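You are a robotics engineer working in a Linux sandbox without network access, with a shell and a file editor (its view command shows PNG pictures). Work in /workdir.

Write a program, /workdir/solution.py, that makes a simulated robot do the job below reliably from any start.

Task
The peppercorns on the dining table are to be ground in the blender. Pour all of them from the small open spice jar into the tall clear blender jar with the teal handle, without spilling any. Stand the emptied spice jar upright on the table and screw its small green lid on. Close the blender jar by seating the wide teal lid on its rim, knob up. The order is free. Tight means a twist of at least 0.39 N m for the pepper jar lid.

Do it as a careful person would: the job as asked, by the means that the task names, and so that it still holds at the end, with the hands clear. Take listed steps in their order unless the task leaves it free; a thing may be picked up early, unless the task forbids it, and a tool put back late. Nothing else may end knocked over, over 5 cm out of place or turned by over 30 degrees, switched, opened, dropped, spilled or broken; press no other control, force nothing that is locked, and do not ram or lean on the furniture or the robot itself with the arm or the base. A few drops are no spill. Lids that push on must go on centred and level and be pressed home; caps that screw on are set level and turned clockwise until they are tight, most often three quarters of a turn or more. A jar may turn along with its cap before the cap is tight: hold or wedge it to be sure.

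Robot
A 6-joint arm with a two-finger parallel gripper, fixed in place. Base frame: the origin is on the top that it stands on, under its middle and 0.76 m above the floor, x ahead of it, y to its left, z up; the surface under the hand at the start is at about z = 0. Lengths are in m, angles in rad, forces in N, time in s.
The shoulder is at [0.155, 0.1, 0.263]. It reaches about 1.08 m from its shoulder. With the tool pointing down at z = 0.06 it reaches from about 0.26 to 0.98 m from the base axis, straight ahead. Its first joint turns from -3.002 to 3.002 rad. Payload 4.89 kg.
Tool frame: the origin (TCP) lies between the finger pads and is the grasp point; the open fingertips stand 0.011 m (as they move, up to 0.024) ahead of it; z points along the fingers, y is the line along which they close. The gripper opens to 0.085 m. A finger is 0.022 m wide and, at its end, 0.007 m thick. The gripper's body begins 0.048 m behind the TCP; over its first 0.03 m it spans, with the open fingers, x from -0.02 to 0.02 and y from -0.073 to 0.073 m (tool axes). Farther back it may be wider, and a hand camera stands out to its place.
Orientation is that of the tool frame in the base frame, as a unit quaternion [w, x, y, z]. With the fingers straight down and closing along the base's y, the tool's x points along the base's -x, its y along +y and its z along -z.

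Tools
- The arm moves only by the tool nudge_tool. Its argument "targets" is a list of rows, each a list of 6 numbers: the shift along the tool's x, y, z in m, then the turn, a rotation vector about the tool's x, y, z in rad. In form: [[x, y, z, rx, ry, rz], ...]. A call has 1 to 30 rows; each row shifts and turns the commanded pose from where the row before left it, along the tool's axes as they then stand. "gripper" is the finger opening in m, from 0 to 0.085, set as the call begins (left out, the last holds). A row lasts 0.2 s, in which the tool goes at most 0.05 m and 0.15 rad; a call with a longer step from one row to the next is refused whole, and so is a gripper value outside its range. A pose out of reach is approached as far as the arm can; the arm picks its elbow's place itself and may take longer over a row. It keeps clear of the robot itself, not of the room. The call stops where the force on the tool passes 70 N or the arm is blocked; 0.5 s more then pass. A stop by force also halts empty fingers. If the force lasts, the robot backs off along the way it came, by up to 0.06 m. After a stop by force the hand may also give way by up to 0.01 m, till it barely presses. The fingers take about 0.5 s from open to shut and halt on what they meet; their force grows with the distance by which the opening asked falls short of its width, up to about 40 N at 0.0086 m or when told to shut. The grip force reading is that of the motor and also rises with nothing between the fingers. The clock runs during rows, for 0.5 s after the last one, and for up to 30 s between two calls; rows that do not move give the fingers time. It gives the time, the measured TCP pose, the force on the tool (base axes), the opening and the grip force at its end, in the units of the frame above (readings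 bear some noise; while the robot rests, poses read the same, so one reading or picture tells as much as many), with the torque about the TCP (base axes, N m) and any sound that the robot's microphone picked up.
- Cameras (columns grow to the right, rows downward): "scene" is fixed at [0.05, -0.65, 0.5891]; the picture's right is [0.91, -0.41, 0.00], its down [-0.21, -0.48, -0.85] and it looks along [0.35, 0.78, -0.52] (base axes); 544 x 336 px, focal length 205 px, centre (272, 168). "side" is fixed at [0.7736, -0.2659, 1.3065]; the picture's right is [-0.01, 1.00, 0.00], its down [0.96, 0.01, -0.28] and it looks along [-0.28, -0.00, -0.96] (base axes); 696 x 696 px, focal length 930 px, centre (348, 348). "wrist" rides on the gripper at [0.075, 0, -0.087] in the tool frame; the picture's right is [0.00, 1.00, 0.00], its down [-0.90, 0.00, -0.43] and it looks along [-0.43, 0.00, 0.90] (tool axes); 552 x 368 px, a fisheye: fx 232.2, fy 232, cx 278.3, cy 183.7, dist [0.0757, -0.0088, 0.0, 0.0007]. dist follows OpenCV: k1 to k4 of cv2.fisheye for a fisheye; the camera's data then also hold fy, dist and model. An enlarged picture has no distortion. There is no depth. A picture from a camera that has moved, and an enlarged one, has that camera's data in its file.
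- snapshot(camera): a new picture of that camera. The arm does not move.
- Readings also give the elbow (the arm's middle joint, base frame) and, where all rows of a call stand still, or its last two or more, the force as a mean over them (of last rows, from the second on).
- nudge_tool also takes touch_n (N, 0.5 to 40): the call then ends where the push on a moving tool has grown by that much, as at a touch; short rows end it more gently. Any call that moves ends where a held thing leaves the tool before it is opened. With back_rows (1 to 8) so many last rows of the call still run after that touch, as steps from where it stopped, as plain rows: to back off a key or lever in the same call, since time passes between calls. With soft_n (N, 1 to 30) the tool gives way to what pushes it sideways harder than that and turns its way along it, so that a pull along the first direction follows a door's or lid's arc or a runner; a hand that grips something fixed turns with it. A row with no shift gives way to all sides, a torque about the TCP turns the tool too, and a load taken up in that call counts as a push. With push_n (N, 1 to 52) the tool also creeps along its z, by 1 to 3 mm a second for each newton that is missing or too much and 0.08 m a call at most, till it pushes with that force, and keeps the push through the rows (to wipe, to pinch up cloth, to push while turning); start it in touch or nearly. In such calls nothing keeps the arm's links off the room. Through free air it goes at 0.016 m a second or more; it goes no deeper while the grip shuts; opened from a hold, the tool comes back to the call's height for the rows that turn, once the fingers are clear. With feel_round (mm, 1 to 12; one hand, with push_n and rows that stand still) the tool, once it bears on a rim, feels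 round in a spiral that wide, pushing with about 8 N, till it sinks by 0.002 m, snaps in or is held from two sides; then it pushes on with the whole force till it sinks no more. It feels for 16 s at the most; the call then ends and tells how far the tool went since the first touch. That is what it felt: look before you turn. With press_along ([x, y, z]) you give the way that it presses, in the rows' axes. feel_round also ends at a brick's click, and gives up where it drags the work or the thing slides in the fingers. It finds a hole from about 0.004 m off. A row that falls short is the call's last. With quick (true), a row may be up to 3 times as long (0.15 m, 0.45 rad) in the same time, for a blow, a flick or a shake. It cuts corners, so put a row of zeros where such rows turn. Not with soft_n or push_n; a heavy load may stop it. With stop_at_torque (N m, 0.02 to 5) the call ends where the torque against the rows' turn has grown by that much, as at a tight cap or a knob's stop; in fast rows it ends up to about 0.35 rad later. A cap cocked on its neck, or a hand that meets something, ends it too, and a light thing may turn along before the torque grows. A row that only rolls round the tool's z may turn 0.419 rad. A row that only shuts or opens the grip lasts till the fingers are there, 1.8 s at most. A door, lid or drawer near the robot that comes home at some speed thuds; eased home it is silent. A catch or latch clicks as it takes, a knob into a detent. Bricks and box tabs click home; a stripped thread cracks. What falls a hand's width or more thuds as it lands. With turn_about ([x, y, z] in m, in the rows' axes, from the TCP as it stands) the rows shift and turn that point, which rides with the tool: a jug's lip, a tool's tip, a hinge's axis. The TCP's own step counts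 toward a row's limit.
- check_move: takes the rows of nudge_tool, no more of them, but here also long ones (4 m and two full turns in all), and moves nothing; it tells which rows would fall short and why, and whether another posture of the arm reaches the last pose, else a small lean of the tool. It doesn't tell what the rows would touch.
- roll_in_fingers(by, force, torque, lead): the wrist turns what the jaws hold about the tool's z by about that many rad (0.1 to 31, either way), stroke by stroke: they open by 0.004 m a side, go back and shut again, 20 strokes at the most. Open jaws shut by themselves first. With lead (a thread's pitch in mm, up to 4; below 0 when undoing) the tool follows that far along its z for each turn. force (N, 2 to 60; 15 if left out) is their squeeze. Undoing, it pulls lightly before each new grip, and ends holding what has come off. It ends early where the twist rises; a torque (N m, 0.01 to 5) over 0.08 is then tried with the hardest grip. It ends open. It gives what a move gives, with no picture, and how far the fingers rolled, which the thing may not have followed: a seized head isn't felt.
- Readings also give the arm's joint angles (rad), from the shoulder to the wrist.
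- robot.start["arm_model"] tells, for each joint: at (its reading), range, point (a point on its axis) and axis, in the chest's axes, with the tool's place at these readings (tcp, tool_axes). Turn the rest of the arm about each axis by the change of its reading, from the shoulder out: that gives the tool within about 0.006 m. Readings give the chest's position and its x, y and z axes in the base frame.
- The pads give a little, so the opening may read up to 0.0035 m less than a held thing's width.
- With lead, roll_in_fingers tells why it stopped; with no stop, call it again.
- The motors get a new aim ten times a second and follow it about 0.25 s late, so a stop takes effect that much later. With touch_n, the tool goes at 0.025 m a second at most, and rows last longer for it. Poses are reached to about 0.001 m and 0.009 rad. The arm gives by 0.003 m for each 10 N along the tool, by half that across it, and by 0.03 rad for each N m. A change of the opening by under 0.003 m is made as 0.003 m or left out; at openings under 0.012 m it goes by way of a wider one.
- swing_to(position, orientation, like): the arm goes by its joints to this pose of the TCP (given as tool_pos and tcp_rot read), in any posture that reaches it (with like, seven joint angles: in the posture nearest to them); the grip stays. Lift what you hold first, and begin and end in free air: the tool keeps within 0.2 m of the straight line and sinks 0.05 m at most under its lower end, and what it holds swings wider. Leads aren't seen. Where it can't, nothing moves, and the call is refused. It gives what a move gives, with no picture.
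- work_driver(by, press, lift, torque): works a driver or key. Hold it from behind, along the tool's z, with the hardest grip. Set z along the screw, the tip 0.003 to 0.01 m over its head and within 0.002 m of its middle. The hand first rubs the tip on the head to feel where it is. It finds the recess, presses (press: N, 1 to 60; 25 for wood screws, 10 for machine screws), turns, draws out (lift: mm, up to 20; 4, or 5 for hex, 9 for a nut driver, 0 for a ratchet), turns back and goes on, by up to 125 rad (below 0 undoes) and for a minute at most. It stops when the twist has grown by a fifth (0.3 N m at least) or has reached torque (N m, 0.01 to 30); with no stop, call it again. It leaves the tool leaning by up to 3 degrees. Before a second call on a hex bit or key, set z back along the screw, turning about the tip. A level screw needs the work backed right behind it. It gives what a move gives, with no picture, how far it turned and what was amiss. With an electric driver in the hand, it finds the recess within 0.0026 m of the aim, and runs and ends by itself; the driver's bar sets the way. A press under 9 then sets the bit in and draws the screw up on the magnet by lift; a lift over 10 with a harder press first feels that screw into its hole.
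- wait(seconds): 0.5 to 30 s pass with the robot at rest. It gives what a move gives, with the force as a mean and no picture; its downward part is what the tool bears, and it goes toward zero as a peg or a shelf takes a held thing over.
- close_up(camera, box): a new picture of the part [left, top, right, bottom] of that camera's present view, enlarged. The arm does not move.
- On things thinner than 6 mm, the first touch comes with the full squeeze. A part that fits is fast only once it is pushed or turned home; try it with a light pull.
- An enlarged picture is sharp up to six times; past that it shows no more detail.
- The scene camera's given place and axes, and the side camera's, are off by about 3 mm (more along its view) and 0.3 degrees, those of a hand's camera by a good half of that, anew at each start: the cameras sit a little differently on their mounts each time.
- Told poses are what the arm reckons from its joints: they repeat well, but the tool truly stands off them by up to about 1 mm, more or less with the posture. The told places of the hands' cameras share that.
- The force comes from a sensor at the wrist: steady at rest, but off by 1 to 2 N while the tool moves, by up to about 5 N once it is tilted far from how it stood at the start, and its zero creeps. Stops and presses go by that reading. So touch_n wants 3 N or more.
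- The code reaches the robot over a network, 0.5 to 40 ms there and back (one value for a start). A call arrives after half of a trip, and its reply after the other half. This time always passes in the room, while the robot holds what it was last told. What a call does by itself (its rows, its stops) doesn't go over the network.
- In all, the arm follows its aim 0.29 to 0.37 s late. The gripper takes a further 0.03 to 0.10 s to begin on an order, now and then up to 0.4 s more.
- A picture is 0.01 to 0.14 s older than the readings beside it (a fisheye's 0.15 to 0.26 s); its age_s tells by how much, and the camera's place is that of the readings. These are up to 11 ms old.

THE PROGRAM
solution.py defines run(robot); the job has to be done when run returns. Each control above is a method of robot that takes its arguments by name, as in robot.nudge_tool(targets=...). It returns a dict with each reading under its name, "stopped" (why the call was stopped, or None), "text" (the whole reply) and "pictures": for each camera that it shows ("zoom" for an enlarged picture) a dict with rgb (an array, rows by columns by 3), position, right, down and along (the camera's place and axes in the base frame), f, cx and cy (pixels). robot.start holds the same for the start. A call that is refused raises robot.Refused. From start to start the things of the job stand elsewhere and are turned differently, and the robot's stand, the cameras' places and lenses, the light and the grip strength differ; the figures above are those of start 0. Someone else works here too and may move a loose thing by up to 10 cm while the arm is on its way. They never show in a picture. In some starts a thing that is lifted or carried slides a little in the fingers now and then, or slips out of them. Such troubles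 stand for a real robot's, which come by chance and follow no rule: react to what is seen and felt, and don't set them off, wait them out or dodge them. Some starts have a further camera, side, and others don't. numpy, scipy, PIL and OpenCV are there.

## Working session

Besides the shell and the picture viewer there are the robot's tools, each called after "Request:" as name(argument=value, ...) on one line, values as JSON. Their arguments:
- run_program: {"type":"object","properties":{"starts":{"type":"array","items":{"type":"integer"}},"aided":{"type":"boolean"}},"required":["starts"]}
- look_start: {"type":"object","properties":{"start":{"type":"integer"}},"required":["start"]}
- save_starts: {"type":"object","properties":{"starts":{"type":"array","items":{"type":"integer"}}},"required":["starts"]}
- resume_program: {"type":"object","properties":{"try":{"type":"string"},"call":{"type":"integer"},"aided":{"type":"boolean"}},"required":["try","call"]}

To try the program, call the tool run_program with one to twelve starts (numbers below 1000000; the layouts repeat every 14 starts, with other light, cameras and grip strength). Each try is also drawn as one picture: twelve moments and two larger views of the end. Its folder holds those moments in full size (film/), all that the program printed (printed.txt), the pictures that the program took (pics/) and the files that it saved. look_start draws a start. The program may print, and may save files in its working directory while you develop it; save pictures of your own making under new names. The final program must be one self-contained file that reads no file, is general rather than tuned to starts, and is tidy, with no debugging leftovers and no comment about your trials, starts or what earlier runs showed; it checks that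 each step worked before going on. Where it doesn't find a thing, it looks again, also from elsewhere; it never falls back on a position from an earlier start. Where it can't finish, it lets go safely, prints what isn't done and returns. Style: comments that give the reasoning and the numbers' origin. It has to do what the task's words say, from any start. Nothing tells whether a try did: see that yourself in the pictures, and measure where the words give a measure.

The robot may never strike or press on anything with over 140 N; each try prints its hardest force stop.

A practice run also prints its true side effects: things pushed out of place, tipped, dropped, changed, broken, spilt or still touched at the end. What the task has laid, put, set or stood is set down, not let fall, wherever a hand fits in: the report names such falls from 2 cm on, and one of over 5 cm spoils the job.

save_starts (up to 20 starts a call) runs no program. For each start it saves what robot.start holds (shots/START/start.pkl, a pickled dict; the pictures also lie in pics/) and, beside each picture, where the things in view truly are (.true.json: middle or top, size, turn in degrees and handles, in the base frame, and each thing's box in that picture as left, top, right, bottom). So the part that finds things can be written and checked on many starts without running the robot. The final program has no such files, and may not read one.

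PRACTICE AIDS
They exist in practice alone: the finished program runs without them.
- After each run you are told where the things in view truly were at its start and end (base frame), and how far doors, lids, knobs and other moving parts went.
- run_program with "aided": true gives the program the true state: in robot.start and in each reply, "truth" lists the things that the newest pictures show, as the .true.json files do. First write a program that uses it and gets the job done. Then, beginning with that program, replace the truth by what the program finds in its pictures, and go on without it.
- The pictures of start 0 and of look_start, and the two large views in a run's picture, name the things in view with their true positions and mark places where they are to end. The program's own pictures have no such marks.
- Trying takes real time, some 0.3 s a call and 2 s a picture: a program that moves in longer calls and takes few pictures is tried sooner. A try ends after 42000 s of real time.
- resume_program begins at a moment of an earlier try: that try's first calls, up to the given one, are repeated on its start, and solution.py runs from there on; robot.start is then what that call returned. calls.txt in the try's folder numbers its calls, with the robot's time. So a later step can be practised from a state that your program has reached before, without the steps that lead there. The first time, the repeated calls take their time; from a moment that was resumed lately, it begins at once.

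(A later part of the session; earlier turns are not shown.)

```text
t=29.7 aim [ 0.407  -0.4271  0.1698] err mm [-0.3 -0.1 -0.9] rot [ 0.    -0.004 -0.001] F [0.6, -0.1, -0.4] T [0.02, 0.07, 0.0] w 0.0853 q [-1.136, 0.325, 0.0, 1.955, 2.281, 1.566, -0.337] None
t=32.8 aim [ 0.5018 -0.3248  0.14  ] err mm [-0.3 -0.3  0.4] rot [ 0.     0.    -0.001] F [0.2, -0.5, 0.0] T [0.07, 0.02, 0.0] w 0.0853 q [-0.881, 0.372, 0.0, 1.984, 2.354, 1.571, -1.681] None
t=36.9 aim [ 0.453 -0.375  0.2  ] err mm [1.2 0.5 0.8] rot [0.001 0.002 0.005] F [0.6, -0.1, 0.0] T [0.01, 0.08, -0.01] w 0.0853 q [-1.009, 0.262, 0.0, 1.937, 2.199, 1.573, -0.211] None
t=39.0 aim [ 0.4543 -0.3745  0.2508] err mm [-0.2  0.  -0.4] rot [-0.002  0.001 -0.004] F [-0.1, -0.4, -0.2] T [0.05, -0.03, -0.02] w 0.0853 q [-1.009, 0.195, 0.0, 1.873, 2.068, 1.573, -0.204] None
t=40.3 aim [ 0.45 -0.3   0.33] err mm [-0.4 -0.2  0.8] rot [-0.004  0.002 -0.006] F [0.6, -0.4, 0.0] T [0.06, 0.07, -0.01] w 0.0853 q [-0.932, -0.003, 0.0, 1.873, 1.871, 1.573, -0.127] None
t=43.1 aim [ 0.5048 -0.2057  0.3   ] err mm [-0.5  0.4  0.2] rot [ 0.007 -0.002  0.007] F [0.0, -0.2, -0.3] T [0.02, -0.01, 0.01] w 0.0853 q [-0.714, 0.017, 0.0, 1.934, 1.946, 1.564, -1.22] None
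t=45.4 aim [ 0.5048 -0.2057  0.3   ] err mm [-0.4  0.3  0.1] rot [ 0.003  0.003 -0.003] F [-0.1, -0.5, 0.0] T [0.07, -0.03, 0.0] w 0.0853 q [-0.71, 0.019, 0.0, 1.932, 1.946, 1.569, -2.208] None
t=47.5 aim [ 0.4768 -0.1305  0.3   ] err mm [ 0.5 -0.5  0. ] rot [-0.007  0.004  0.004] F [0.0, -0.8, 0.1] T [0.11, -0.01, 0.0] w 0.0853 q [-0.613, -0.113, 0.0, 2.059, 1.946, 1.578, -2.115] None
t=49.6 aim [ 0.4487 -0.0553  0.3   ] err mm [ 0.3 -0.1 -0.2] rot [ 0.001 -0.004  0.003] F [0.6, -0.7, 0.0] T [0.11, 0.08, 0.01] w 0.0853 q [-0.492, -0.239, 0.0, 2.161, 1.927, 1.567, -1.995] None
t=51.8 aim [0.4243 0.0105 0.3   ] err mm [-0.5  0.3  0. ] rot [-0.003  0.    -0.004] F [0.0, -0.9, 0.1] T [0.13, 0.0, 0.0] w 0.0853 q [-0.346, -0.319, 0.0, 2.213, 1.894, 1.574, -1.84] None

start 6: the program ran to its end; ended at 54 s after 49 calls; force stops 0; side effects: none; picture: runs/007_start6/film.png
truly, at the start (base frame, m): pepper jar middle [0.298, -0.411, 0.049], turned 54.0 degrees; blender jar middle [0.334, -0.152, 0.095], turned 24.0 degrees; dining table top [0.304, -0.332, 0.0], turned 135.0 degrees; blender lid middle [0.143, -0.3, 0.022], turned -140.0 degrees; blender jar rim top [0.31, -0.162, 0.19], turned 24.0 degrees
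truly, at the end (base frame, m): pepper jar middle [0.298, -0.411, 0.049], turned 54.0 degrees; blender jar middle [0.334, -0.152, 0.095], turned 24.0 degrees; dining table top [0.304, -0.332, 0.0], turned 135.0 degrees; blender lid middle [0.143, -0.3, 0.022], turned -140.0 degrees; blender jar rim top [0.31, -0.162, 0.19], turned 24.0 degrees; slice of bread middle [0.627, -0.315, 0.022]; slice of bread middle [0.628, -0.315, 0.01]; melamine plate middle [0.627, -0.316, 0.012], turned 135.0 degrees
e
t=20.1 aim [ 0.481 -0.509  0.13 ] err mm [-0.1 -0.7 -0.1] rot [ 0.007 -0.005  0.005] F [0.3, 0.3, 0.5] T [-0.04, 0.06, 0.0] w 0.0851 q [-1.086, 0.599, 0.0, 1.637, 2.232, 1.566, -0.291] None
t=22.2 aim [ 0.4809 -0.5096  0.1801] err mm [-0.3  0.4 -0.4] rot [-0.003  0.003 -0.003] F [0.0, 0.0, -0.1] T [0.0, 0.0, 0.01] w 0.0851 q [-1.084, 0.529, 0.0, 1.602, 2.133, 1.574, -0.281] None
t=25.0 aim [ 0.2514 -0.4632  0.14  ] err mm [ 0.8  0.5 -0.9] rot [-0.    -0.009 -0.001] F [0.7, 0.8, 0.3] T [-0.1, 0.1, 0.0] w 0.0851 q [-1.452, 0.281, 0.0, 2.124, 2.407, 1.562, 0.848] None
t=28.9 aim [ 0.2524 -0.4626  0.169 ] err mm [0.1 0.2 0. ] rot [ 0.002 -0.001 -0.001] F [0.1, 0.1, -0.2] T [-0.01, 0.0, -0.02] w 0.0851 q [-1.447, 0.225, 0.0, 2.091, 2.316, 1.571, -0.646] None
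t=31.9 aim [ 0.3468 -0.3608  0.14  ] err mm [ 0.4 -0.5 -0.9] rot [-0.     0.006  0.001] F [0.4, -0.1, 0.4] T [0.02, 0.05, 0.02] w 0.0851 q [-1.19, 0.208, 0.0, 2.225, 2.431, 1.576, -1.991] None
t=36.0 aim [ 0.298 -0.411  0.2  ] err mm [-0.8  1.   0.9] rot [ 0.002  0.004 -0.006] F [0.5, 0.4, 0.1] T [-0.05, 0.07, 0.0] w 0.0851 q [-1.332, 0.11, 0.0, 2.128, 2.234, 1.574, -0.527] None
t=38.1 aim [ 0.2979 -0.4104  0.2509] err mm [0.2 0.2 0.3] rot [-0.004  0.002  0.003] F [0.0, 0.1, -0.2] T [0.0, 0.01, 0.0] w 0.0851 q [-1.33, 0.033, 0.0, 2.058, 2.093, 1.573, -0.536] None
t=40.5 aim [ 0.45 -0.3   0.33] err mm [-1.1 -1.   0.3] rot [ 0.001  0.002 -0.006] F [-0.3, 0.3, 0.1] T [-0.04, -0.03, 0.02] w 0.0851 q [-0.935, -0.003, 0.0, 1.873, 1.869, 1.571, -0.131] None
t=44.0 aim [ 0.3817 -0.3547  0.3   ] err mm [ 1.2 -0.1  0.1] rot [ 0.003 -0.003  0.005] F [0.1, 0.1, 0.1] T [0.02, 0.02, 0.0] w 0.0851 q [-1.119, -0.009, 0.0, 1.96, 1.951, 1.566, -1.623] None
t=46.2 aim [ 0.3817 -0.3547  0.3   ] err mm [ 0.4  0.6 -0.1] rot [ 0.     0.003 -0.001] F [-0.2, 0.6, -0.1] T [-0.08, -0.02, 0.01] w 0.0851 q [-1.115, -0.009, 0.0, 1.962, 1.951, 1.573, -2.615] None
t=48.3 aim [ 0.3538 -0.2795  0.3   ] err mm [-0.6  0.2 -0.4] rot [-0.003  0.    -0.003] F [0.5, -0.6, 0.2] T [0.09, 0.06, 0.01] w 0.0851 q [-1.098, -0.202, 0.0, 2.133, 1.934, 1.573, -2.595] None
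t=50.4 aim [ 0.3257 -0.2043  0.3   ] err mm [0.5 0.5 0.4] rot [-0.007 -0.007  0.004] F [-0.1, -0.5, 0.5] T [0.09, -0.01, 0.01] w 0.0851 q [-1.066, -0.415, 0.0, 2.272, 1.868, 1.569, -2.573] None
t=52.5 aim [ 0.3595 -0.1385  0.3   ] err mm [ 0.2 -0.2  0.3] rot [-0.003  0.006 -0.004] F [0.0, -0.2, 0.5] T [0.03, 0.01, 0.02] w 0.0851 q [-0.846, -0.421, 0.0, 2.272, 1.85, 1.576, -2.342] None

start 7: the program ran to its end; ended at 51 s after 49 calls; force stops 0; side effects: none; picture: runs/007_start7/film.png
truly, at the start (base frame, m): pepper jar middle [0.462, -0.397, 0.049], turned -10.0 degrees; blender jar middle [0.395, -0.047, 0.095], turned -26.0 degrees; dining table top [0.304, -0.332, 0.0], turned 135.0 degrees; blender lid middle [0.281, -0.349, 0.022], turned 150.0 degrees; blender jar rim top [0.372, -0.035, 0.19], turned -26.0 degrees
truly, at the end (base frame, m): pepper jar middle [0.462, -0.397, 0.049], turned -10.0 degrees; blender jar middle [0.395, -0.047, 0.095], turned -26.0 degrees; dining table top [0.304, -0.332, 0.0], turned 135.0 degrees; blender lid middle [0.281, -0.349, 0.022], turned 150.0 degrees; blender jar rim top [0.372, -0.035, 0.19], turned -26.0 degrees
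-0.509  0.13 ] err mm [ 0.4 -0.6 -0.6] rot [ 0.001  0.002 -0.001] F [0.1, 0.8, 0.3] T [-0.11, 0.03, -0.01] w 0.0852 q [-1.084, 0.6, 0.0, 1.637, 2.234, 1.571, -0.283] None
t=22.0 aim [ 0.4813 -0.5093  0.1796] err mm [-0.3  0.3  0.3] rot [-0.001 -0.002  0.001] F [0.2, -0.7, -0.6] T [0.1, 0.02, -0.03] w 0.0852 q [-1.084, 0.529, 0.0, 1.602, 2.133, 1.571, -0.284] None
t=24.8 aim [ 0.4154 -0.4492  0.14  ] err mm [-0.5 -0.2  0.2] rot [-0.004 -0.002 -0.001] F [0.4, -0.2, 0.2] T [0.04, 0.07, -0.03] w 0.0852 q [-1.138, 0.415, 0.0, 1.915, 2.334, 1.571, 1.164] None
t=28.6 aim [ 0.4153 -0.4495  0.1702] err mm [-0.1 -0.1 -0.1] rot [0.    0.    0.003] F [-0.5, 0.0, -0.5] T [0.0, -0.06, -0.03] w 0.0852 q [-1.138, 0.368, 0.0, 1.885, 2.253, 1.571, -0.34] None
t=31.6 aim [ 0.5108 -0.3468  0.14  ] err mm [ 0.1  0.2 -0.6] rot [0.002 0.001 0.001] F [-0.3, 0.0, 0.2] T [0.0, -0.03, -0.02] w 0.0852 q [-0.894, 0.41, 0.0, 1.922, 2.33, 1.571, -1.695] None
t=35.6 aim [ 0.462 -0.397  0.2  ] err mm [ 0.3  0.3 -0.5] rot [-0.003 -0.003  0.001] F [0.4, 0.5, -0.6] T [-0.09, 0.07, -0.02] w 0.0852 q [-1.018, 0.307, 0.0, 1.881, 2.192, 1.571, -0.218] None
t=37.7 aim [ 0.4622 -0.3967  0.2495] err mm [ 0.1 -0.1  0. ] rot [ 0.002  0.004 -0.006] F [0.2, 0.3, -0.7] T [-0.03, 0.03, -0.01] w 0.0852 q [-1.018, 0.246, 0.0, 1.812, 2.054, 1.574, -0.211] None
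t=38.9 aim [ 0.45 -0.3   0.33] err mm [-0.8  0.3  0.2] rot [-0.003 -0.001  0.003] F [0.2, -0.1, -0.2] T [0.03, 0.03, -0.02] w 0.0852 q [-0.932, -0.007, 0.0, 1.878, 1.876, 1.573, -0.134] None
t=41.5 aim [ 0.4437 -0.2277  0.3   ] err mm [0.4 0.2 0.2] rot [-0.001  0.004  0.003] F [0.2, -0.4, 0.6] T [0.08, 0.03, -0.02] w 0.0852 q [-0.838, -0.091, 0.0, 2.037, 1.944, 1.574, -1.34] None
t=43.7 aim [ 0.4437 -0.2277  0.3   ] err mm [ 0.4 -0.3 -0.1] rot [ 0.004  0.001 -0.003] F [0.0, -0.6, 0.4] T [0.08, -0.01, -0.02] w 0.0852 q [-0.841, -0.089, 0.0, 2.037, 1.944, 1.569, -2.339] None
t=45.8 aim [ 0.4158 -0.1525  0.3   ] err mm [-0.9  0.7 -0.3] rot [-0.004 -0.007  0.003] F [-0.1, -0.2, 0.3] T [0.03, -0.01, -0.02] w 0.0852 q [-0.759, -0.258, 0.0, 2.175, 1.923, 1.569, -2.262] None
t=47.8 aim [ 0.3877 -0.0773  0.3   ] err mm [ 0.8 -0.2  0.4] rot [-0.011  0.     0.003] F [0.3, -0.4, 0.5] T [0.06, 0.04, -0.03] w 0.0852 q [-0.634, -0.403, 0.0, 2.264, 1.868, 1.58, -2.136] None
t=49.9 aim [ 0.3898 -0.0115  0.3   ] err mm [-0.2  1.2  0.4] rot [ 0.002  0.004 -0.007] F [0.0, -0.1, 0.1] T [0.01, -0.02, -0.01] w 0.0852 q [-0.45, -0.424, 0.0, 2.272, 1.845, 1.569, -1.944] None

start 8: the program ran to its end; ended at 52 s after 49 calls; force stops 0; side effects: none; picture: runs/007_start8/film.png
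truly, at the start (base frame, m): pepper jar middle [0.398, -0.435, 0.049], turned 148.0 degrees; blender jar middle [0.366, -0.173, 0.095], turned -23.0 degrees; dining table top [0.339, -0.297, 0.0], turned 135.0 degrees; blender lid middle [0.221, -0.317, 0.022], turned -72.0 degrees; blender jar rim top [0.343, -0.163, 0.19], turned -23.0 degrees
truly, at the end (base frame, m): pepper jar middle [0.398, -0.435, 0.049], turned 148.0 degrees; blender jar middle [0.366, -0.173, 0.095], turned -23.0 degrees; dining table top [0.339, -0.297, 0.0], turned 135.0 degrees; blender lid middle [0.221, -0.317, 0.022], turned -72.0 degrees; blender jar rim top [0.343, -0.163, 0.19], turned -23.0 degrees; slice of bread middle [0.616, -0.274, 0.022]; slice of bread middle [0.616, -0.274, 0.01]; melamine plate middle [0.616, -0.275, 0.012], turned 135.0 degrees
.516 -0.474  0.13 ] err mm [-0.1 -0.1  0.4] rot [ 0.002 -0.001  0.003] F [0.1, 0.5, 0.1] T [-0.08, 0.03, 0.01] w 0.0851 q [-1.011, 0.592, 0.0, 1.649, 2.241, 1.569, -0.213] None
t=22.4 aim [ 0.516  -0.474   0.1806] err mm [-0.1  0.2  0.6] rot [-0.001 -0.002 -0.004] F [-0.1, 0.1, -0.3] T [-0.05, -0.02, -0.01] w 0.0851 q [-1.011, 0.52, 0.0, 1.611, 2.135, 1.571, -0.206] None
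t=25.2 aim [ 0.3514 -0.4872  0.14  ] err mm [ 0.7 -0.5 -0.3] rot [-0.003 -0.003  0.002] F [0.3, 0.4, 0.3] T [-0.06, 0.05, 0.01] w 0.0851 q [-1.271, 0.408, 0.0, 1.929, 2.339, 1.567, 1.028] None
t=29.1 aim [ 0.3521 -0.4877  0.1696] err mm [ 0.   0.3 -0.2] rot [-0.001  0.009 -0.001] F [-0.1, 0.1, -0.2] T [-0.04, 0.01, 0.0] w 0.0851 q [-1.265, 0.361, 0.0, 1.897, 2.257, 1.58, -0.464] None
t=32.1 aim [ 0.4468 -0.3848  0.14  ] err mm [ 0.7 -0.   0.4] rot [-0.001  0.002  0.003] F [-0.3, -0.5, 0.1] T [0.04, -0.05, 0.0] w 0.0851 q [-1.03, 0.367, 0.0, 1.991, 2.358, 1.573, -1.833] None
t=36.2 aim [ 0.398 -0.435  0.2  ] err mm [-0.7  0.3 -0.6] rot [ 0.001 -0.007 -0.001] F [0.4, 0.5, -0.3] T [-0.09, 0.07, -0.02] w 0.0851 q [-1.161, 0.276, 0.0, 1.923, 2.201, 1.564, -0.36] None
t=38.3 aim [ 0.3973 -0.4347  0.2493] err mm [-0.4 -0.4 -0.4] rot [0.003 0.001 0.001] F [-0.1, 0.2, -0.3] T [-0.05, 0.0, 0.0] w 0.0851 q [-1.159, 0.213, 0.0, 1.855, 2.066, 1.569, -0.36] None
t=39.8 aim [ 0.45 -0.3   0.33] err mm [ 0.2  0.7 -0.8] rot [-0.003 -0.001 -0.001] F [-0.3, -0.4, -0.1] T [0.05, -0.04, 0.0] w 0.0851 q [-0.93, -0.003, 0.0, 1.876, 1.874, 1.573, -0.129] None
t=42.4 aim [ 0.4148 -0.3557  0.3   ] err mm [ 0.2 -0.6  0.8] rot [ 0.002 -0.001  0.001] F [0.4, 0.1, 0.6] T [-0.04, 0.06, 0.01] w 0.0851 q [-1.058, 0.049, 0.0, 1.901, 1.948, 1.569, -1.559] None
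t=44.7 aim [ 0.4148 -0.3557  0.3   ] err mm [-0.1  0.2 -0.1] rot [ 0.     0.003 -0.001] F [0.0, 0.2, 0.5] T [-0.04, -0.02, 0.0] w 0.0851 q [-1.056, 0.047, 0.0, 1.904, 1.95, 1.573, -2.553] None
t=46.8 aim [ 0.3868 -0.2805  0.3   ] err mm [-0.3  0.6  0.3] rot [-0.006 -0.003  0.003] F [-0.1, 0.2, 0.3] T [-0.02, -0.02, 0.0] w 0.0851 q [-1.025, -0.136, 0.0, 2.079, 1.948, 1.573, -2.529] None
t=48.9 aim [ 0.3588 -0.2053  0.3   ] err mm [ 0.1  0.1 -0.5] rot [-0.007 -0.001 -0.007] F [0.2, -0.2, 0.1] T [0.0, 0.02, 0.01] w 0.0851 q [-0.979, -0.325, 0.0, 2.22, 1.899, 1.573, -2.473] None
t=51.0 aim [ 0.3591 -0.1395  0.3   ] err mm [-0.1  0.5  0.3] rot [-0.006  0.    -0.004] F [-0.1, -0.5, -0.1] T [0.06, -0.02, 0.01] w 0.0851 q [-0.85, -0.428, 0.0, 2.276, 1.854, 1.574, -2.346] None

start 9: the program ran to its end; ended at 52 s after 49 calls; force stops 0; side effects: none; picture: runs/007_start9/film.png
truly, at the start (base frame, m): pepper jar middle [0.41, -0.371, 0.049], turned -12.0 degrees; blender jar middle [0.503, -0.1, 0.095], turned 33.0 degrees; dining table top [0.304, -0.332, 0.0], turned 135.0 degrees; blender lid middle [0.23, -0.301, 0.022], turned 142.0 degrees; blender jar rim top [0.482, -0.114, 0.19], turned 33.0 degrees
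truly, at the end (base frame, m): pepper jar middle [0.41, -0.371, 0.049], turned -12.0 degrees; blender jar middle [0.503, -0.1, 0.095], turned 33.0 degrees; dining table top [0.304, -0.332, 0.0], turned 135.0 degrees; blender lid middle [0.23, -0.301, 0.022], turned 142.0 degrees; blender jar rim top [0.482, -0.114, 0.19], turned 33.0 degrees; slice of bread middle [0.625, -0.313, 0.022]; slice of bread middle [0.626, -0.313, 0.01]; melamine plate middle [0.625, -0.314, 0.012], turned 135.0 degrees
509  0.13 ] err mm [ 0.3 -0.2 -0.3] rot [ 0.003 -0.003 -0.001] F [0.3, 0.6, -0.3] T [-0.09, 0.04, 0.01] w 0.0852 q [-1.086, 0.599, 0.0, 1.639, 2.236, 1.567, -0.284] None
t=22.6 aim [ 0.4814 -0.5092  0.1797] err mm [-0.3  0.2 -0.5] rot [-0.004  0.002  0.001] F [-0.9, 0.2, -0.3] T [-0.04, -0.14, -0.02] w 0.0852 q [-1.082, 0.529, 0.0, 1.604, 2.136, 1.574, -0.284] None
t=25.5 aim [ 0.3634 -0.4232  0.14  ] err mm [-0.2 -0.1 -0.3] rot [-0.003 -0.003 -0.001] F [0.3, -0.4, 0.7] T [0.05, 0.03, 0.0] w 0.0852 q [-1.21, 0.319, 0.0, 2.066, 2.389, 1.569, 1.091] None
t=29.4 aim [ 0.3631 -0.4233  0.17  ] err mm [ 0.  -0.1 -0.2] rot [ 0.003  0.001 -0.001] F [-0.2, -0.3, -1.0] T [0.03, -0.02, -0.02] w 0.0852 q [-1.21, 0.265, 0.0, 2.033, 2.295, 1.571, -0.408] None
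t=32.5 aim [ 0.4588 -0.3208  0.14  ] err mm [ 0.4  0.4 -1. ] rot [0.006 0.002 0.004] F [-1.2, -0.1, -0.2] T [0.01, -0.2, -0.01] w 0.0852 q [-0.942, 0.305, 0.0, 2.086, 2.386, 1.571, -1.744] None
t=36.5 aim [ 0.41  -0.371  0.2  ] err mm [ 0.2 -0.2  0.4] rot [-0.003 -0.003  0.001] F [0.4, 0.8, -0.3] T [-0.12, 0.05, -0.02] w 0.0852 q [-1.082, 0.19, 0.0, 2.035, 2.227, 1.569, -0.283] None
t=38.6 aim [ 0.4103 -0.3712  0.2504] err mm [-0.2 -0.4  0.3] rot [-0.     0.004 -0.006] F [-0.1, -0.3, -0.3] T [0.01, -0.01, -0.03] w 0.0852 q [-1.079, 0.122, 0.0, 1.96, 2.08, 1.574, -0.272] None
t=39.9 aim [ 0.45 -0.3   0.33] err mm [-0.5  0.7  0.3] rot [0.001 0.002 0.005] F [0.4, -0.6, -0.1] T [0.08, 0.03, -0.03] w 0.0852 q [-0.932, -0.003, 0.0, 1.874, 1.869, 1.571, -0.136] None
t=42.6 aim [ 0.5537 -0.3067  0.3   ] err mm [ 0.7 -0.6  0.9] rot [-0.001 -0.004 -0.005] F [-0.7, 0.4, -0.3] T [-0.09, -0.12, -0.01] w 0.0852 q [-0.791, 0.23, 0.0, 1.689, 1.922, 1.567, -1.286] None
t=44.8 aim [ 0.5537 -0.3067  0.3   ] err mm [-0.1  0.  -0.2] rot [ 0.004 -0.002  0.004] F [0.2, -0.3, -1.0] T [0.02, 0.01, 0.0] w 0.0852 q [-0.791, 0.232, 0.0, 1.689, 1.918, 1.566, -2.295] None
t=47.0 aim [ 0.5257 -0.2315  0.3   ] err mm [-0.7  0.1 -0.5] rot [-0.006  0.003  0.003] F [0.0, -0.6, -0.3] T [0.1, -0.01, 0.0] w 0.0852 q [-0.721, 0.087, 0.0, 1.862, 1.951, 1.576, -2.222] None
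t=49.1 aim [ 0.4977 -0.1563  0.3   ] err mm [0.1 0.  0.2] rot [-0.006  0.     0.001] F [-0.8, -0.1, -0.4] T [0.02, -0.14, -0.02] w 0.0852 q [-0.634, -0.045, 0.0, 1.995, 1.953, 1.576, -2.135] None
t=51.2 aim [ 0.4733 -0.0905  0.3   ] err mm [0.5 0.6 0.1] rot [-0.003  0.003 -0.007] F [0.2, 0.1, -0.3] T [-0.02, 0.01, -0.01] w 0.0852 q [-0.534, -0.15, 0.0, 2.089, 1.939, 1.574, -2.028] None

start 10: the program ran to its end; ended at 52 s after 49 calls; force stops 0; side effects: none; picture: runs/007_start10/film.png
truly, at the start (base frame, m): pepper jar middle [0.395, -0.37, 0.049], turned 76.0 degrees; blender jar middle [0.308, -0.077, 0.095], turned -69.0 degrees; dining table top [0.304, -0.332, 0.0], turned 135.0 degrees; blender lid middle [0.146, -0.298, 0.022], turned 148.0 degrees; blender jar rim top [0.299, -0.053, 0.19], turned -69.0 degrees
truly, at the end (base frame, m): pepper jar middle [0.395, -0.37, 0.049], turned 76.0 degrees; blender jar middle [0.308, -0.077, 0.095], turned -69.0 degrees; dining table top [0.304, -0.332, 0.0], turned 135.0 degrees; blender lid middle [0.146, -0.298, 0.022], turned 148.0 degrees; blender jar rim top [0.299, -0.053, 0.19], turned -69.0 degrees; slice of bread middle [0.554, -0.241, 0.022]; slice of bread middle [0.554, -0.241, 0.01]; melamine plate middle [0.554, -0.243, 0.012], turned 135.0 degrees
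im [ 0.481 -0.509  0.13 ] err mm [-0.5 -0.3 -0.3] rot [ 0.001 -0.007 -0.004] F [0.1, -0.2, -0.2] T [0.03, 0.02, 0.0] w 0.0853 q [-1.087, 0.595, 0.0, 1.644, 2.241, 1.566, -0.283] None
t=22.2 aim [ 0.4805 -0.5093  0.1798] err mm [ 0.   0.2 -0.3] rot [-0.006  0.002 -0.001] F [-0.4, 0.0, 0.3] T [0.0, -0.04, -0.01] w 0.0853 q [-1.084, 0.529, 0.0, 1.604, 2.136, 1.574, -0.281] None
t=25.0 aim [ 0.3484 -0.4222  0.14  ] err mm [-0.2 -0.4  1.4] rot [ 0.003 -0.003  0.003] F [0.4, -0.6, 0.6] T [0.09, 0.05, 0.01] w 0.0853 q [-1.239, 0.3, 0.0, 2.087, 2.384, 1.566, 1.058] None
t=28.9 aim [ 0.3485 -0.4226  0.1713] err mm [-0.2  0.  -1. ] rot [-0.004  0.002 -0.001] F [0.5, 0.1, 0.1] T [-0.04, 0.09, -0.01] w 0.0853 q [-1.236, 0.244, 0.0, 2.063, 2.309, 1.574, -0.435] None
t=31.9 aim [ 0.4438 -0.3198  0.14  ] err mm [ 0.1 -0.   0.1] rot [-0.001 -0.003 -0.001] F [-0.3, -1.1, -0.2] T [0.15, -0.04, 0.01] w 0.0853 q [-0.967, 0.279, 0.0, 2.124, 2.403, 1.571, -1.766] None
t=36.0 aim [ 0.395 -0.37   0.2  ] err mm [ 0.4 -0.9  0.1] rot [0.008 0.003 0.001] F [0.1, -0.4, -0.1] T [0.05, 0.03, 0.0] w 0.0853 q [-1.108, 0.171, 0.0, 2.054, 2.218, 1.569, -0.307] None
t=38.1 aim [ 0.3955 -0.3707  0.2499] err mm [-0.2  0.4  0.8] rot [-0.001 -0.002  0.003] F [-0.1, -0.3, -0.8] T [0.04, 0.0, 0.0] w 0.0853 q [-1.108, 0.094, 0.0, 1.993, 2.089, 1.569, -0.311] None
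t=39.3 aim [ 0.45 -0.3   0.33] err mm [ 0.9  0.6 -1.2] rot [-0.007  0.005 -0.004] F [0.2, -0.3, -0.6] T [0.04, 0.03, 0.01] w 0.0853 q [-0.925, -0.002, 0.0, 1.876, 1.878, 1.58, -0.119] None
t=42.0 aim [ 0.3707 -0.2457  0.3   ] err mm [-0.3 -0.1 -0.2] rot [0.003 0.003 0.005] F [0.6, -1.2, -0.1] T [0.16, 0.09, 0.01] w 0.0853 q [-1.016, -0.225, 0.0, 2.147, 1.92, 1.571, -1.518] None
t=44.2 aim [ 0.3707 -0.2457  0.3   ] err mm [ 0.1 -0.7 -0.3] rot [-0.    -0.003 -0.004] F [0.5, -0.1, -0.2] T [0.02, 0.08, -0.01] w 0.0853 q [-1.016, -0.225, 0.0, 2.15, 1.927, 1.569, -2.512] None
t=46.4 aim [ 0.3427 -0.1705  0.3   ] err mm [-0.4  0.4 -0.1] rot [-0.002 -0.004  0.003] F [0.2, -0.8, 0.2] T [0.11, 0.04, 0.0] w 0.0853 q [-0.962, -0.429, 0.0, 2.278, 1.854, 1.569, -2.464] None
t=48.4 aim [ 0.3759 -0.0953  0.3   ] err mm [ 0.4 -0.1  0.7] rot [-0.001  0.001  0.003] F [0.2, -0.4, 0.0] T [0.03, 0.04, 0.0] w 0.0853 q [-0.71, -0.426, 0.0, 2.274, 1.85, 1.573, -2.211] None
t=50.5 aim [ 0.3887 -0.0295  0.3   ] err mm [-0.4  0.4 -0.7] rot [-0.007  0.002 -0.004] F [0.3, -0.8, 0.0] T [0.09, 0.03, 0.0] w 0.0853 q [-0.501, -0.424, 0.0, 2.278, 1.855, 1.578, -1.997] None

start 11: the program ran to its end; ended at 52 s after 49 calls; force stops 0; side effects: none; picture: runs/007_start11/film.png
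truly, at the start (base frame, m): pepper jar middle [0.472, -0.339, 0.049], turned 104.0 degrees; blender jar middle [0.446, -0.034, 0.095], turned -156.0 degrees; dining table top [0.339, -0.297, 0.0], turned 135.0 degrees; blender lid middle [0.216, -0.281, 0.022], turned -9.0 degrees; blender jar rim top [0.469, -0.023, 0.19], turned -156.0 degrees
truly, at the end (base frame, m): pepper jar middle [0.472, -0.339, 0.049], turned 104.0 degrees; blender jar middle [0.446, -0.034, 0.095], turned -156.0 degrees; dining table top [0.339, -0.297, 0.0], turned 135.0 degrees; blender lid middle [0.216, -0.281, 0.022], turned -9.0 degrees; blender jar rim top [0.469, -0.023, 0.19], turned -156.0 degrees; slice of bread middle [0.654, -0.271, 0.022]; slice of bread middle [0.655, -0.271, 0.01]; melamine plate middle [0.654, -0.272, 0.012], turned 135.0 degrees
t=20.7 aim [ 0.516 -0.474  0.13 ] err mm [ 0.9 -0.7 -0.1] rot [ 0.002 -0.001  0.003] F [0.1, 0.5, 0.4] T [-0.06, 0.03, -0.01] w 0.0851 q [-1.011, 0.593, 0.0, 1.648, 2.241, 1.569, -0.213] None
t=22.7 aim [ 0.5171 -0.4745  0.1801] err mm [-0.2  0.3  0.3] rot [ 0.002 -0.001 -0.004] F [-0.1, 0.2, -0.2] T [-0.02, 0.0, -0.02] w 0.0851 q [-1.009, 0.524, 0.0, 1.607, 2.133, 1.569, -0.208] None
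t=25.5 aim [ 0.4254 -0.3912  0.14  ] err mm [-0.7 -0.5 -0.6] rot [-0.005 -0.002  0.003] F [0.1, 0.0, 0.4] T [0.04, 0.02, 0.01] w 0.0851 q [-1.073, 0.347, 0.0, 2.026, 2.379, 1.571, 1.222] None
t=29.4 aim [ 0.4246 -0.3916  0.1696] err mm [ 0.   0.5 -0.5] rot [-0.006  0.007 -0.004] F [-0.1, 0.1, -0.3] T [0.0, -0.01, -0.02] w 0.0851 q [-1.07, 0.295, 0.0, 1.997, 2.292, 1.58, -0.265] None
t=32.4 aim [ 0.5208 -0.2888  0.14  ] err mm [ 0.6 -0.2  0.8] rot [ 0.006 -0.004  0.006] F [-0.2, 0.1, 0.0] T [-0.01, -0.03, 0.01] w 0.0851 q [-0.812, 0.363, 0.0, 1.993, 2.354, 1.564, -1.616] None
t=36.4 aim [ 0.472 -0.339  0.2  ] err mm [0.2 0.3 0.4] rot [-0.002 -0.004  0.003] F [0.1, 0.8, -0.4] T [-0.1, 0.04, 0.0] w 0.0851 q [-0.942, 0.239, 0.0, 1.97, 2.215, 1.567, -0.145] None
t=38.5 aim [ 0.4723 -0.3386  0.2502] err mm [ 0.  -0.2 -0.4] rot [ 0.003  0.003 -0.004] F [-0.2, -0.1, -0.1] T [0.01, -0.01, -0.03] w 0.0851 q [-0.941, 0.176, 0.0, 1.899, 2.07, 1.571, -0.138] None
t=39.8 aim [ 0.45 -0.3   0.33] err mm [-0.4  0.2  0. ] rot [ 0.001  0.002 -0.004] F [0.2, 0.2, -0.2] T [0.0, 0.03, 0.0] w 0.0851 q [-0.932, -0.003, 0.0, 1.873, 1.869, 1.571, -0.129] None
t=42.4 aim [ 0.5407 -0.2157  0.3   ] err mm [-0.1  0.3 -0.2] rot [-0.005 -0.003  0.003] F [0.1, 0.0, -0.3] T [-0.01, 0.0, 0.0] w 0.0851 q [-0.677, 0.103, 0.0, 1.845, 1.953, 1.573, -1.18] None
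t=44.6 aim [ 0.5407 -0.2157  0.3   ] err mm [0.3 0.  0.2] rot [0.001 0.001 0.004] F [0.3, 0.5, -0.3] T [-0.07, 0.07, 0.0] w 0.0851 q [-0.679, 0.108, 0.0, 1.836, 1.941, 1.571, -2.183] None
t=46.7 aim [ 0.5127 -0.1405  0.3   ] err mm [-0.2 -0.1  0.1] rot [-0.001  0.001  0.003] F [0.3, 0.1, 0.5] T [0.01, 0.04, 0.01] w 0.0851 q [-0.586, -0.021, 0.0, 1.974, 1.951, 1.573, -2.089] None
t=48.7 aim [ 0.4847 -0.0653  0.3   ] err mm [ 0.6  0.3 -0.4] rot [-0.002 -0.007 -0.007] F [-0.1, -0.1, 0.2] T [0.03, -0.02, 0.01] w 0.0851 q [-0.471, -0.136, 0.0, 2.08, 1.951, 1.567, -1.965] None
t=50.7 aim [0.4602 0.0005 0.3   ] err mm [ 0.1  0.3 -0.1] rot [-0.008  0.     0.003] F [0.4, 0.2, -0.1] T [-0.03, 0.06, 0.0] w 0.0851 q [-0.333, -0.213, 0.0, 2.14, 1.929, 1.58, -1.836] None

start 12: the program ran to its end; ended at 51 s after 49 calls; force stops 0; side effects: none; picture: runs/007_start12/film.png
truly, at the start (base frame, m): pepper jar middle [0.373, -0.346, 0.049], turned -45.0 degrees; blender jar middle [0.256, -0.104, 0.095], turned -49.0 degrees; dining table top [0.304, -0.332, 0.0], turned 135.0 degrees; blender lid middle [0.173, -0.258, 0.022], turned 51.0 degrees; blender jar rim top [0.239, -0.085, 0.19], turned -49.0 degrees
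truly, at the end (base frame, m): pepper jar middle [0.373, -0.346, 0.049], turned -45.0 degrees; blender jar middle [0.256, -0.104, 0.095], turned -49.0 degrees; dining table top [0.304, -0.332, 0.0], turned 135.0 degrees; blender lid middle [0.173, -0.258, 0.022], turned 51.0 degrees; blender jar rim top [0.239, -0.085, 0.19], turned -49.0 degrees; slice of bread middle [0.541, -0.229, 0.022]; slice of bread middle [0.541, -0.229, 0.01]; melamine plate middle [0.541, -0.23, 0.012], turned 135.0 degrees
=19.9 aim [ 0.481 -0.509  0.13 ] err mm [ 0.1  0.5 -0.9] rot [0.003 0.001 0.008] F [0.1, 0.4, 0.2] T [-0.05, 0.0, 0.01] w 0.0853 q [-1.084, 0.599, 0.0, 1.639, 2.232, 1.571, -0.29] None
t=21.9 aim [ 0.4811 -0.5085  0.179 ] err mm [-0.2 -0.7  0.4] rot [ 0.002 -0.001 -0.006] F [-0.2, -0.1, -0.4] T [0.01, -0.05, -0.01] w 0.0853 q [-1.086, 0.529, 0.0, 1.602, 2.131, 1.569, -0.279] None
t=24.8 aim [ 0.3264 -0.3982  0.14  ] err mm [ 0.3 -0.5 -0.3] rot [-0.005 -0.002  0.005] F [0.4, -0.3, 0.2] T [0.04, 0.06, 0.01] w 0.0853 q [-1.265, 0.239, 0.0, 2.182, 2.426, 1.569, 1.03] None
t=28.6 aim [ 0.327  -0.3987  0.1696] err mm [-0.9  0.2 -0.6] rot [-0.003 -0.003 -0.006] F [-0.3, 0.1, -0.3] T [0.0, -0.04, -0.01] w 0.0853 q [-1.265, 0.178, 0.0, 2.154, 2.335, 1.571, -0.463] None
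t=31.6 aim [ 0.4218 -0.2958  0.14  ] err mm [0.3 0.7 0.1] rot [0.003 0.003 0.006] F [-0.6, -0.3, 0.1] T [0.08, -0.12, 0.0] w 0.0853 q [-0.974, 0.216, 0.0, 2.208, 2.419, 1.571, -1.778] None
t=35.6 aim [ 0.373 -0.346  0.2  ] err mm [-0.3  0.2  0.6] rot [ 0.003  0.001 -0.001] F [-0.1, 0.1, -0.2] T [0.03, -0.03, 0.0] w 0.0853 q [-1.127, 0.094, 0.0, 2.145, 2.234, 1.569, -0.326] None
t=37.7 aim [ 0.3728 -0.3458  0.2501] err mm [0.  0.1 0.5] rot [-0.007 -0.001 -0.001] F [-0.4, 0.1, -0.5] T [-0.01, -0.06, 0.02] w 0.0853 q [-1.126, 0.014, 0.0, 2.08, 2.1, 1.573, -0.325] None
t=38.9 aim [ 0.45 -0.3   0.33] err mm [ 0.4  0.2 -0.2] rot [-0.002  0.001 -0.004] F [-0.5, 0.2, -0.3] T [-0.02, -0.1, 0.01] w 0.0853 q [-0.93, -0.002, 0.0, 1.874, 1.873, 1.571, -0.127] None
t=41.5 aim [ 0.3107 -0.2777  0.3   ] err mm [-0.6 -0.1 -0.6] rot [-0.    -0.006  0.003] F [0.4, -0.1, 0.2] T [0.02, 0.04, 0.01] w 0.0853 q [-1.208, -0.293, 0.0, 2.199, 1.909, 1.566, -1.71] None
t=43.7 aim [ 0.3107 -0.2777  0.3   ] err mm [ 0.2 -0.5  0.8] rot [ 0.     0.003 -0.001] F [-0.3, 0.1, -0.1] T [-0.01, -0.06, 0.0] w 0.0853 q [-1.201, -0.286, 0.0, 2.189, 1.901, 1.574, -2.7] None
t=45.8 aim [ 0.3206 -0.2025  0.3   ] err mm [0.  0.3 0.5] rot [0.    0.    0.003] F [0.0, -0.3, 0.0] T [0.05, -0.01, 0.02] w 0.0853 q [-1.079, -0.426, 0.0, 2.274, 1.847, 1.571, -2.581] None
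t=47.8 aim [ 0.3645 -0.1273  0.3   ] err mm [-0.1 -0.1 -0.4] rot [0.    0.003 0.001] F [-0.2, -0.2, 0.2] T [0.02, -0.04, 0.0] w 0.0853 q [-0.813, -0.422, 0.0, 2.274, 1.85, 1.573, -2.314] None
t=49.9 aim [ 0.3842 -0.0615  0.3   ] err mm [ 0.1  0.1 -0.5] rot [-0.001  0.004 -0.001] F [-0.4, -0.3, 0.0] T [0.06, -0.08, 0.02] w 0.0853 q [-0.602, -0.422, 0.0, 2.274, 1.85, 1.574, -2.101] None

start 13: the program ran to its end; ended at 53 s after 49 calls; force stops 0; side effects: none; picture: runs/007_start13/film.png
truly, at the start (base frame, m): pepper jar middle [0.356, -0.374, 0.049], turned -57.0 degrees; blender jar middle [0.333, -0.049, 0.095], turned 164.0 degrees; dining table top [0.304, -0.332, 0.0], turned 135.0 degrees; blender lid middle [0.17, -0.288, 0.022], turned 65.0 degrees; blender jar rim top [0.357, -0.056, 0.19], turned 164.0 degrees
truly, at the end (base frame, m): pepper jar middle [0.356, -0.374, 0.049], turned -57.0 degrees; blender jar middle [0.333, -0.049, 0.095], turned 164.0 degrees; dining table top [0.304, -0.332, 0.0], turned 135.0 degrees; blender lid middle [0.17, -0.288, 0.022], turned 65.0 degrees; blender jar rim top [0.357, -0.056, 0.19], turned 164.0 degrees
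.13 ] err mm [-0.6  0.3 -0.8] rot [ 0.003  0.003 -0.008] F [0.0, 0.5, -0.5] T [-0.08, 0.02, -0.01] w 0.0853 q [-1.084, 0.599, 0.0, 1.641, 2.234, 1.573, -0.278] None
t=22.5 aim [ 0.4804 -0.5086  0.1793] err mm [0.  0.2 1.1] rot [0.001 0.002 0.005] F [-0.3, 0.7, -0.7] T [-0.14, -0.03, -0.03] w 0.0853 q [-1.084, 0.527, 0.0, 1.604, 2.129, 1.573, -0.288] None
t=25.5 aim [ 0.3094 -0.4262  0.14  ] err mm [ 0.8  1.4 -1.3] rot [-0.002 -0.001 -0.007] F [-0.5, 0.7, -0.1] T [-0.1, -0.07, 0.0] w 0.0853 q [-1.314, 0.269, 0.0, 2.143, 2.414, 1.569, 0.991] None
t=29.4 aim [ 0.3103 -0.4249  0.1687] err mm [-0.7 -0.5 -0.4] rot [0.004 0.005 0.001] F [-0.4, 0.3, -0.8] T [-0.07, -0.05, -0.02] w 0.0853 q [-1.312, 0.213, 0.0, 2.11, 2.318, 1.574, -0.513] None
t=32.4 aim [ 0.4048 -0.3238  0.14  ] err mm [0.7 0.2 0.5] rot [-0.003  0.001 -0.001] F [0.2, 0.6, -0.6] T [-0.11, 0.01, -0.02] w 0.0853 q [-1.038, 0.227, 0.0, 2.197, 2.426, 1.571, -1.838] None
t=36.5 aim [ 0.356 -0.374  0.2  ] err mm [-0.7 -0.1  0.9] rot [-0.005 -0.007  0.003] F [0.3, 0.7, -0.3] T [-0.12, 0.06, -0.03] w 0.0853 q [-1.19, 0.113, 0.0, 2.126, 2.246, 1.566, -0.393] None
t=38.6 aim [ 0.3554 -0.3741  0.2507] err mm [ 0.6 -0.5  0.2] rot [ 0.001  0.002 -0.004] F [0.3, 0.2, -1.0] T [-0.05, 0.08, -0.03] w 0.0853 q [-1.185, 0.044, 0.0, 2.047, 2.091, 1.573, -0.382] None
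t=40.1 aim [ 0.45 -0.3   0.33] err mm [-0.5  0.6  0. ] rot [-0.001  0.003  0.005] F [-0.3, 0.2, -0.9] T [-0.04, -0.07, -0.01] w 0.0853 q [-0.93, -0.003, 0.0, 1.873, 1.868, 1.573, -0.136] None
t=42.7 aim [ 0.4287 -0.2487  0.3   ] err mm [-0.  -0.5 -0.4] rot [ 0.007 -0.002 -0.001] F [-0.2, 0.6, -0.2] T [-0.11, 0.0, 0.01] w 0.0853 q [-0.902, -0.094, 0.0, 2.04, 1.943, 1.566, -1.401] None
t=44.9 aim [ 0.4287 -0.2487  0.3   ] err mm [ 0.5  0.3 -0.7] rot [ 0.003 -0.    -0.001] F [0.0, 0.0, -1.1] T [-0.01, 0.03, 0.01] w 0.0853 q [-0.899, -0.094, 0.0, 2.042, 1.948, 1.569, -2.398] None
t=47.2 aim [ 0.4007 -0.1735  0.3   ] err mm [-1.1  0.2  0. ] rot [-0.004 -0.001 -0.003] F [0.0, 0.2, 0.3] T [-0.03, -0.02, -0.02] w 0.0853 q [-0.831, -0.269, 0.0, 2.18, 1.915, 1.571, -2.328] None
t=49.3 aim [ 0.375  -0.0983  0.3   ] err mm [-0.1  0.8 -0.3] rot [-0.004 -0.001 -0.001] F [-0.3, 0.7, -1.0] T [-0.12, -0.04, -0.01] w 0.0853 q [-0.717, -0.426, 0.0, 2.278, 1.854, 1.573, -2.215] None
t=51.4 aim [ 0.3884 -0.0325  0.3   ] err mm [-0.3  0.5 -0.4] rot [-0.004  0.002  0.006] F [0.2, 1.0, -0.9] T [-0.14, 0.05, 0.01] w 0.0853 q [-0.511, -0.424, 0.0, 2.276, 1.852, 1.576, -2.018] None
```

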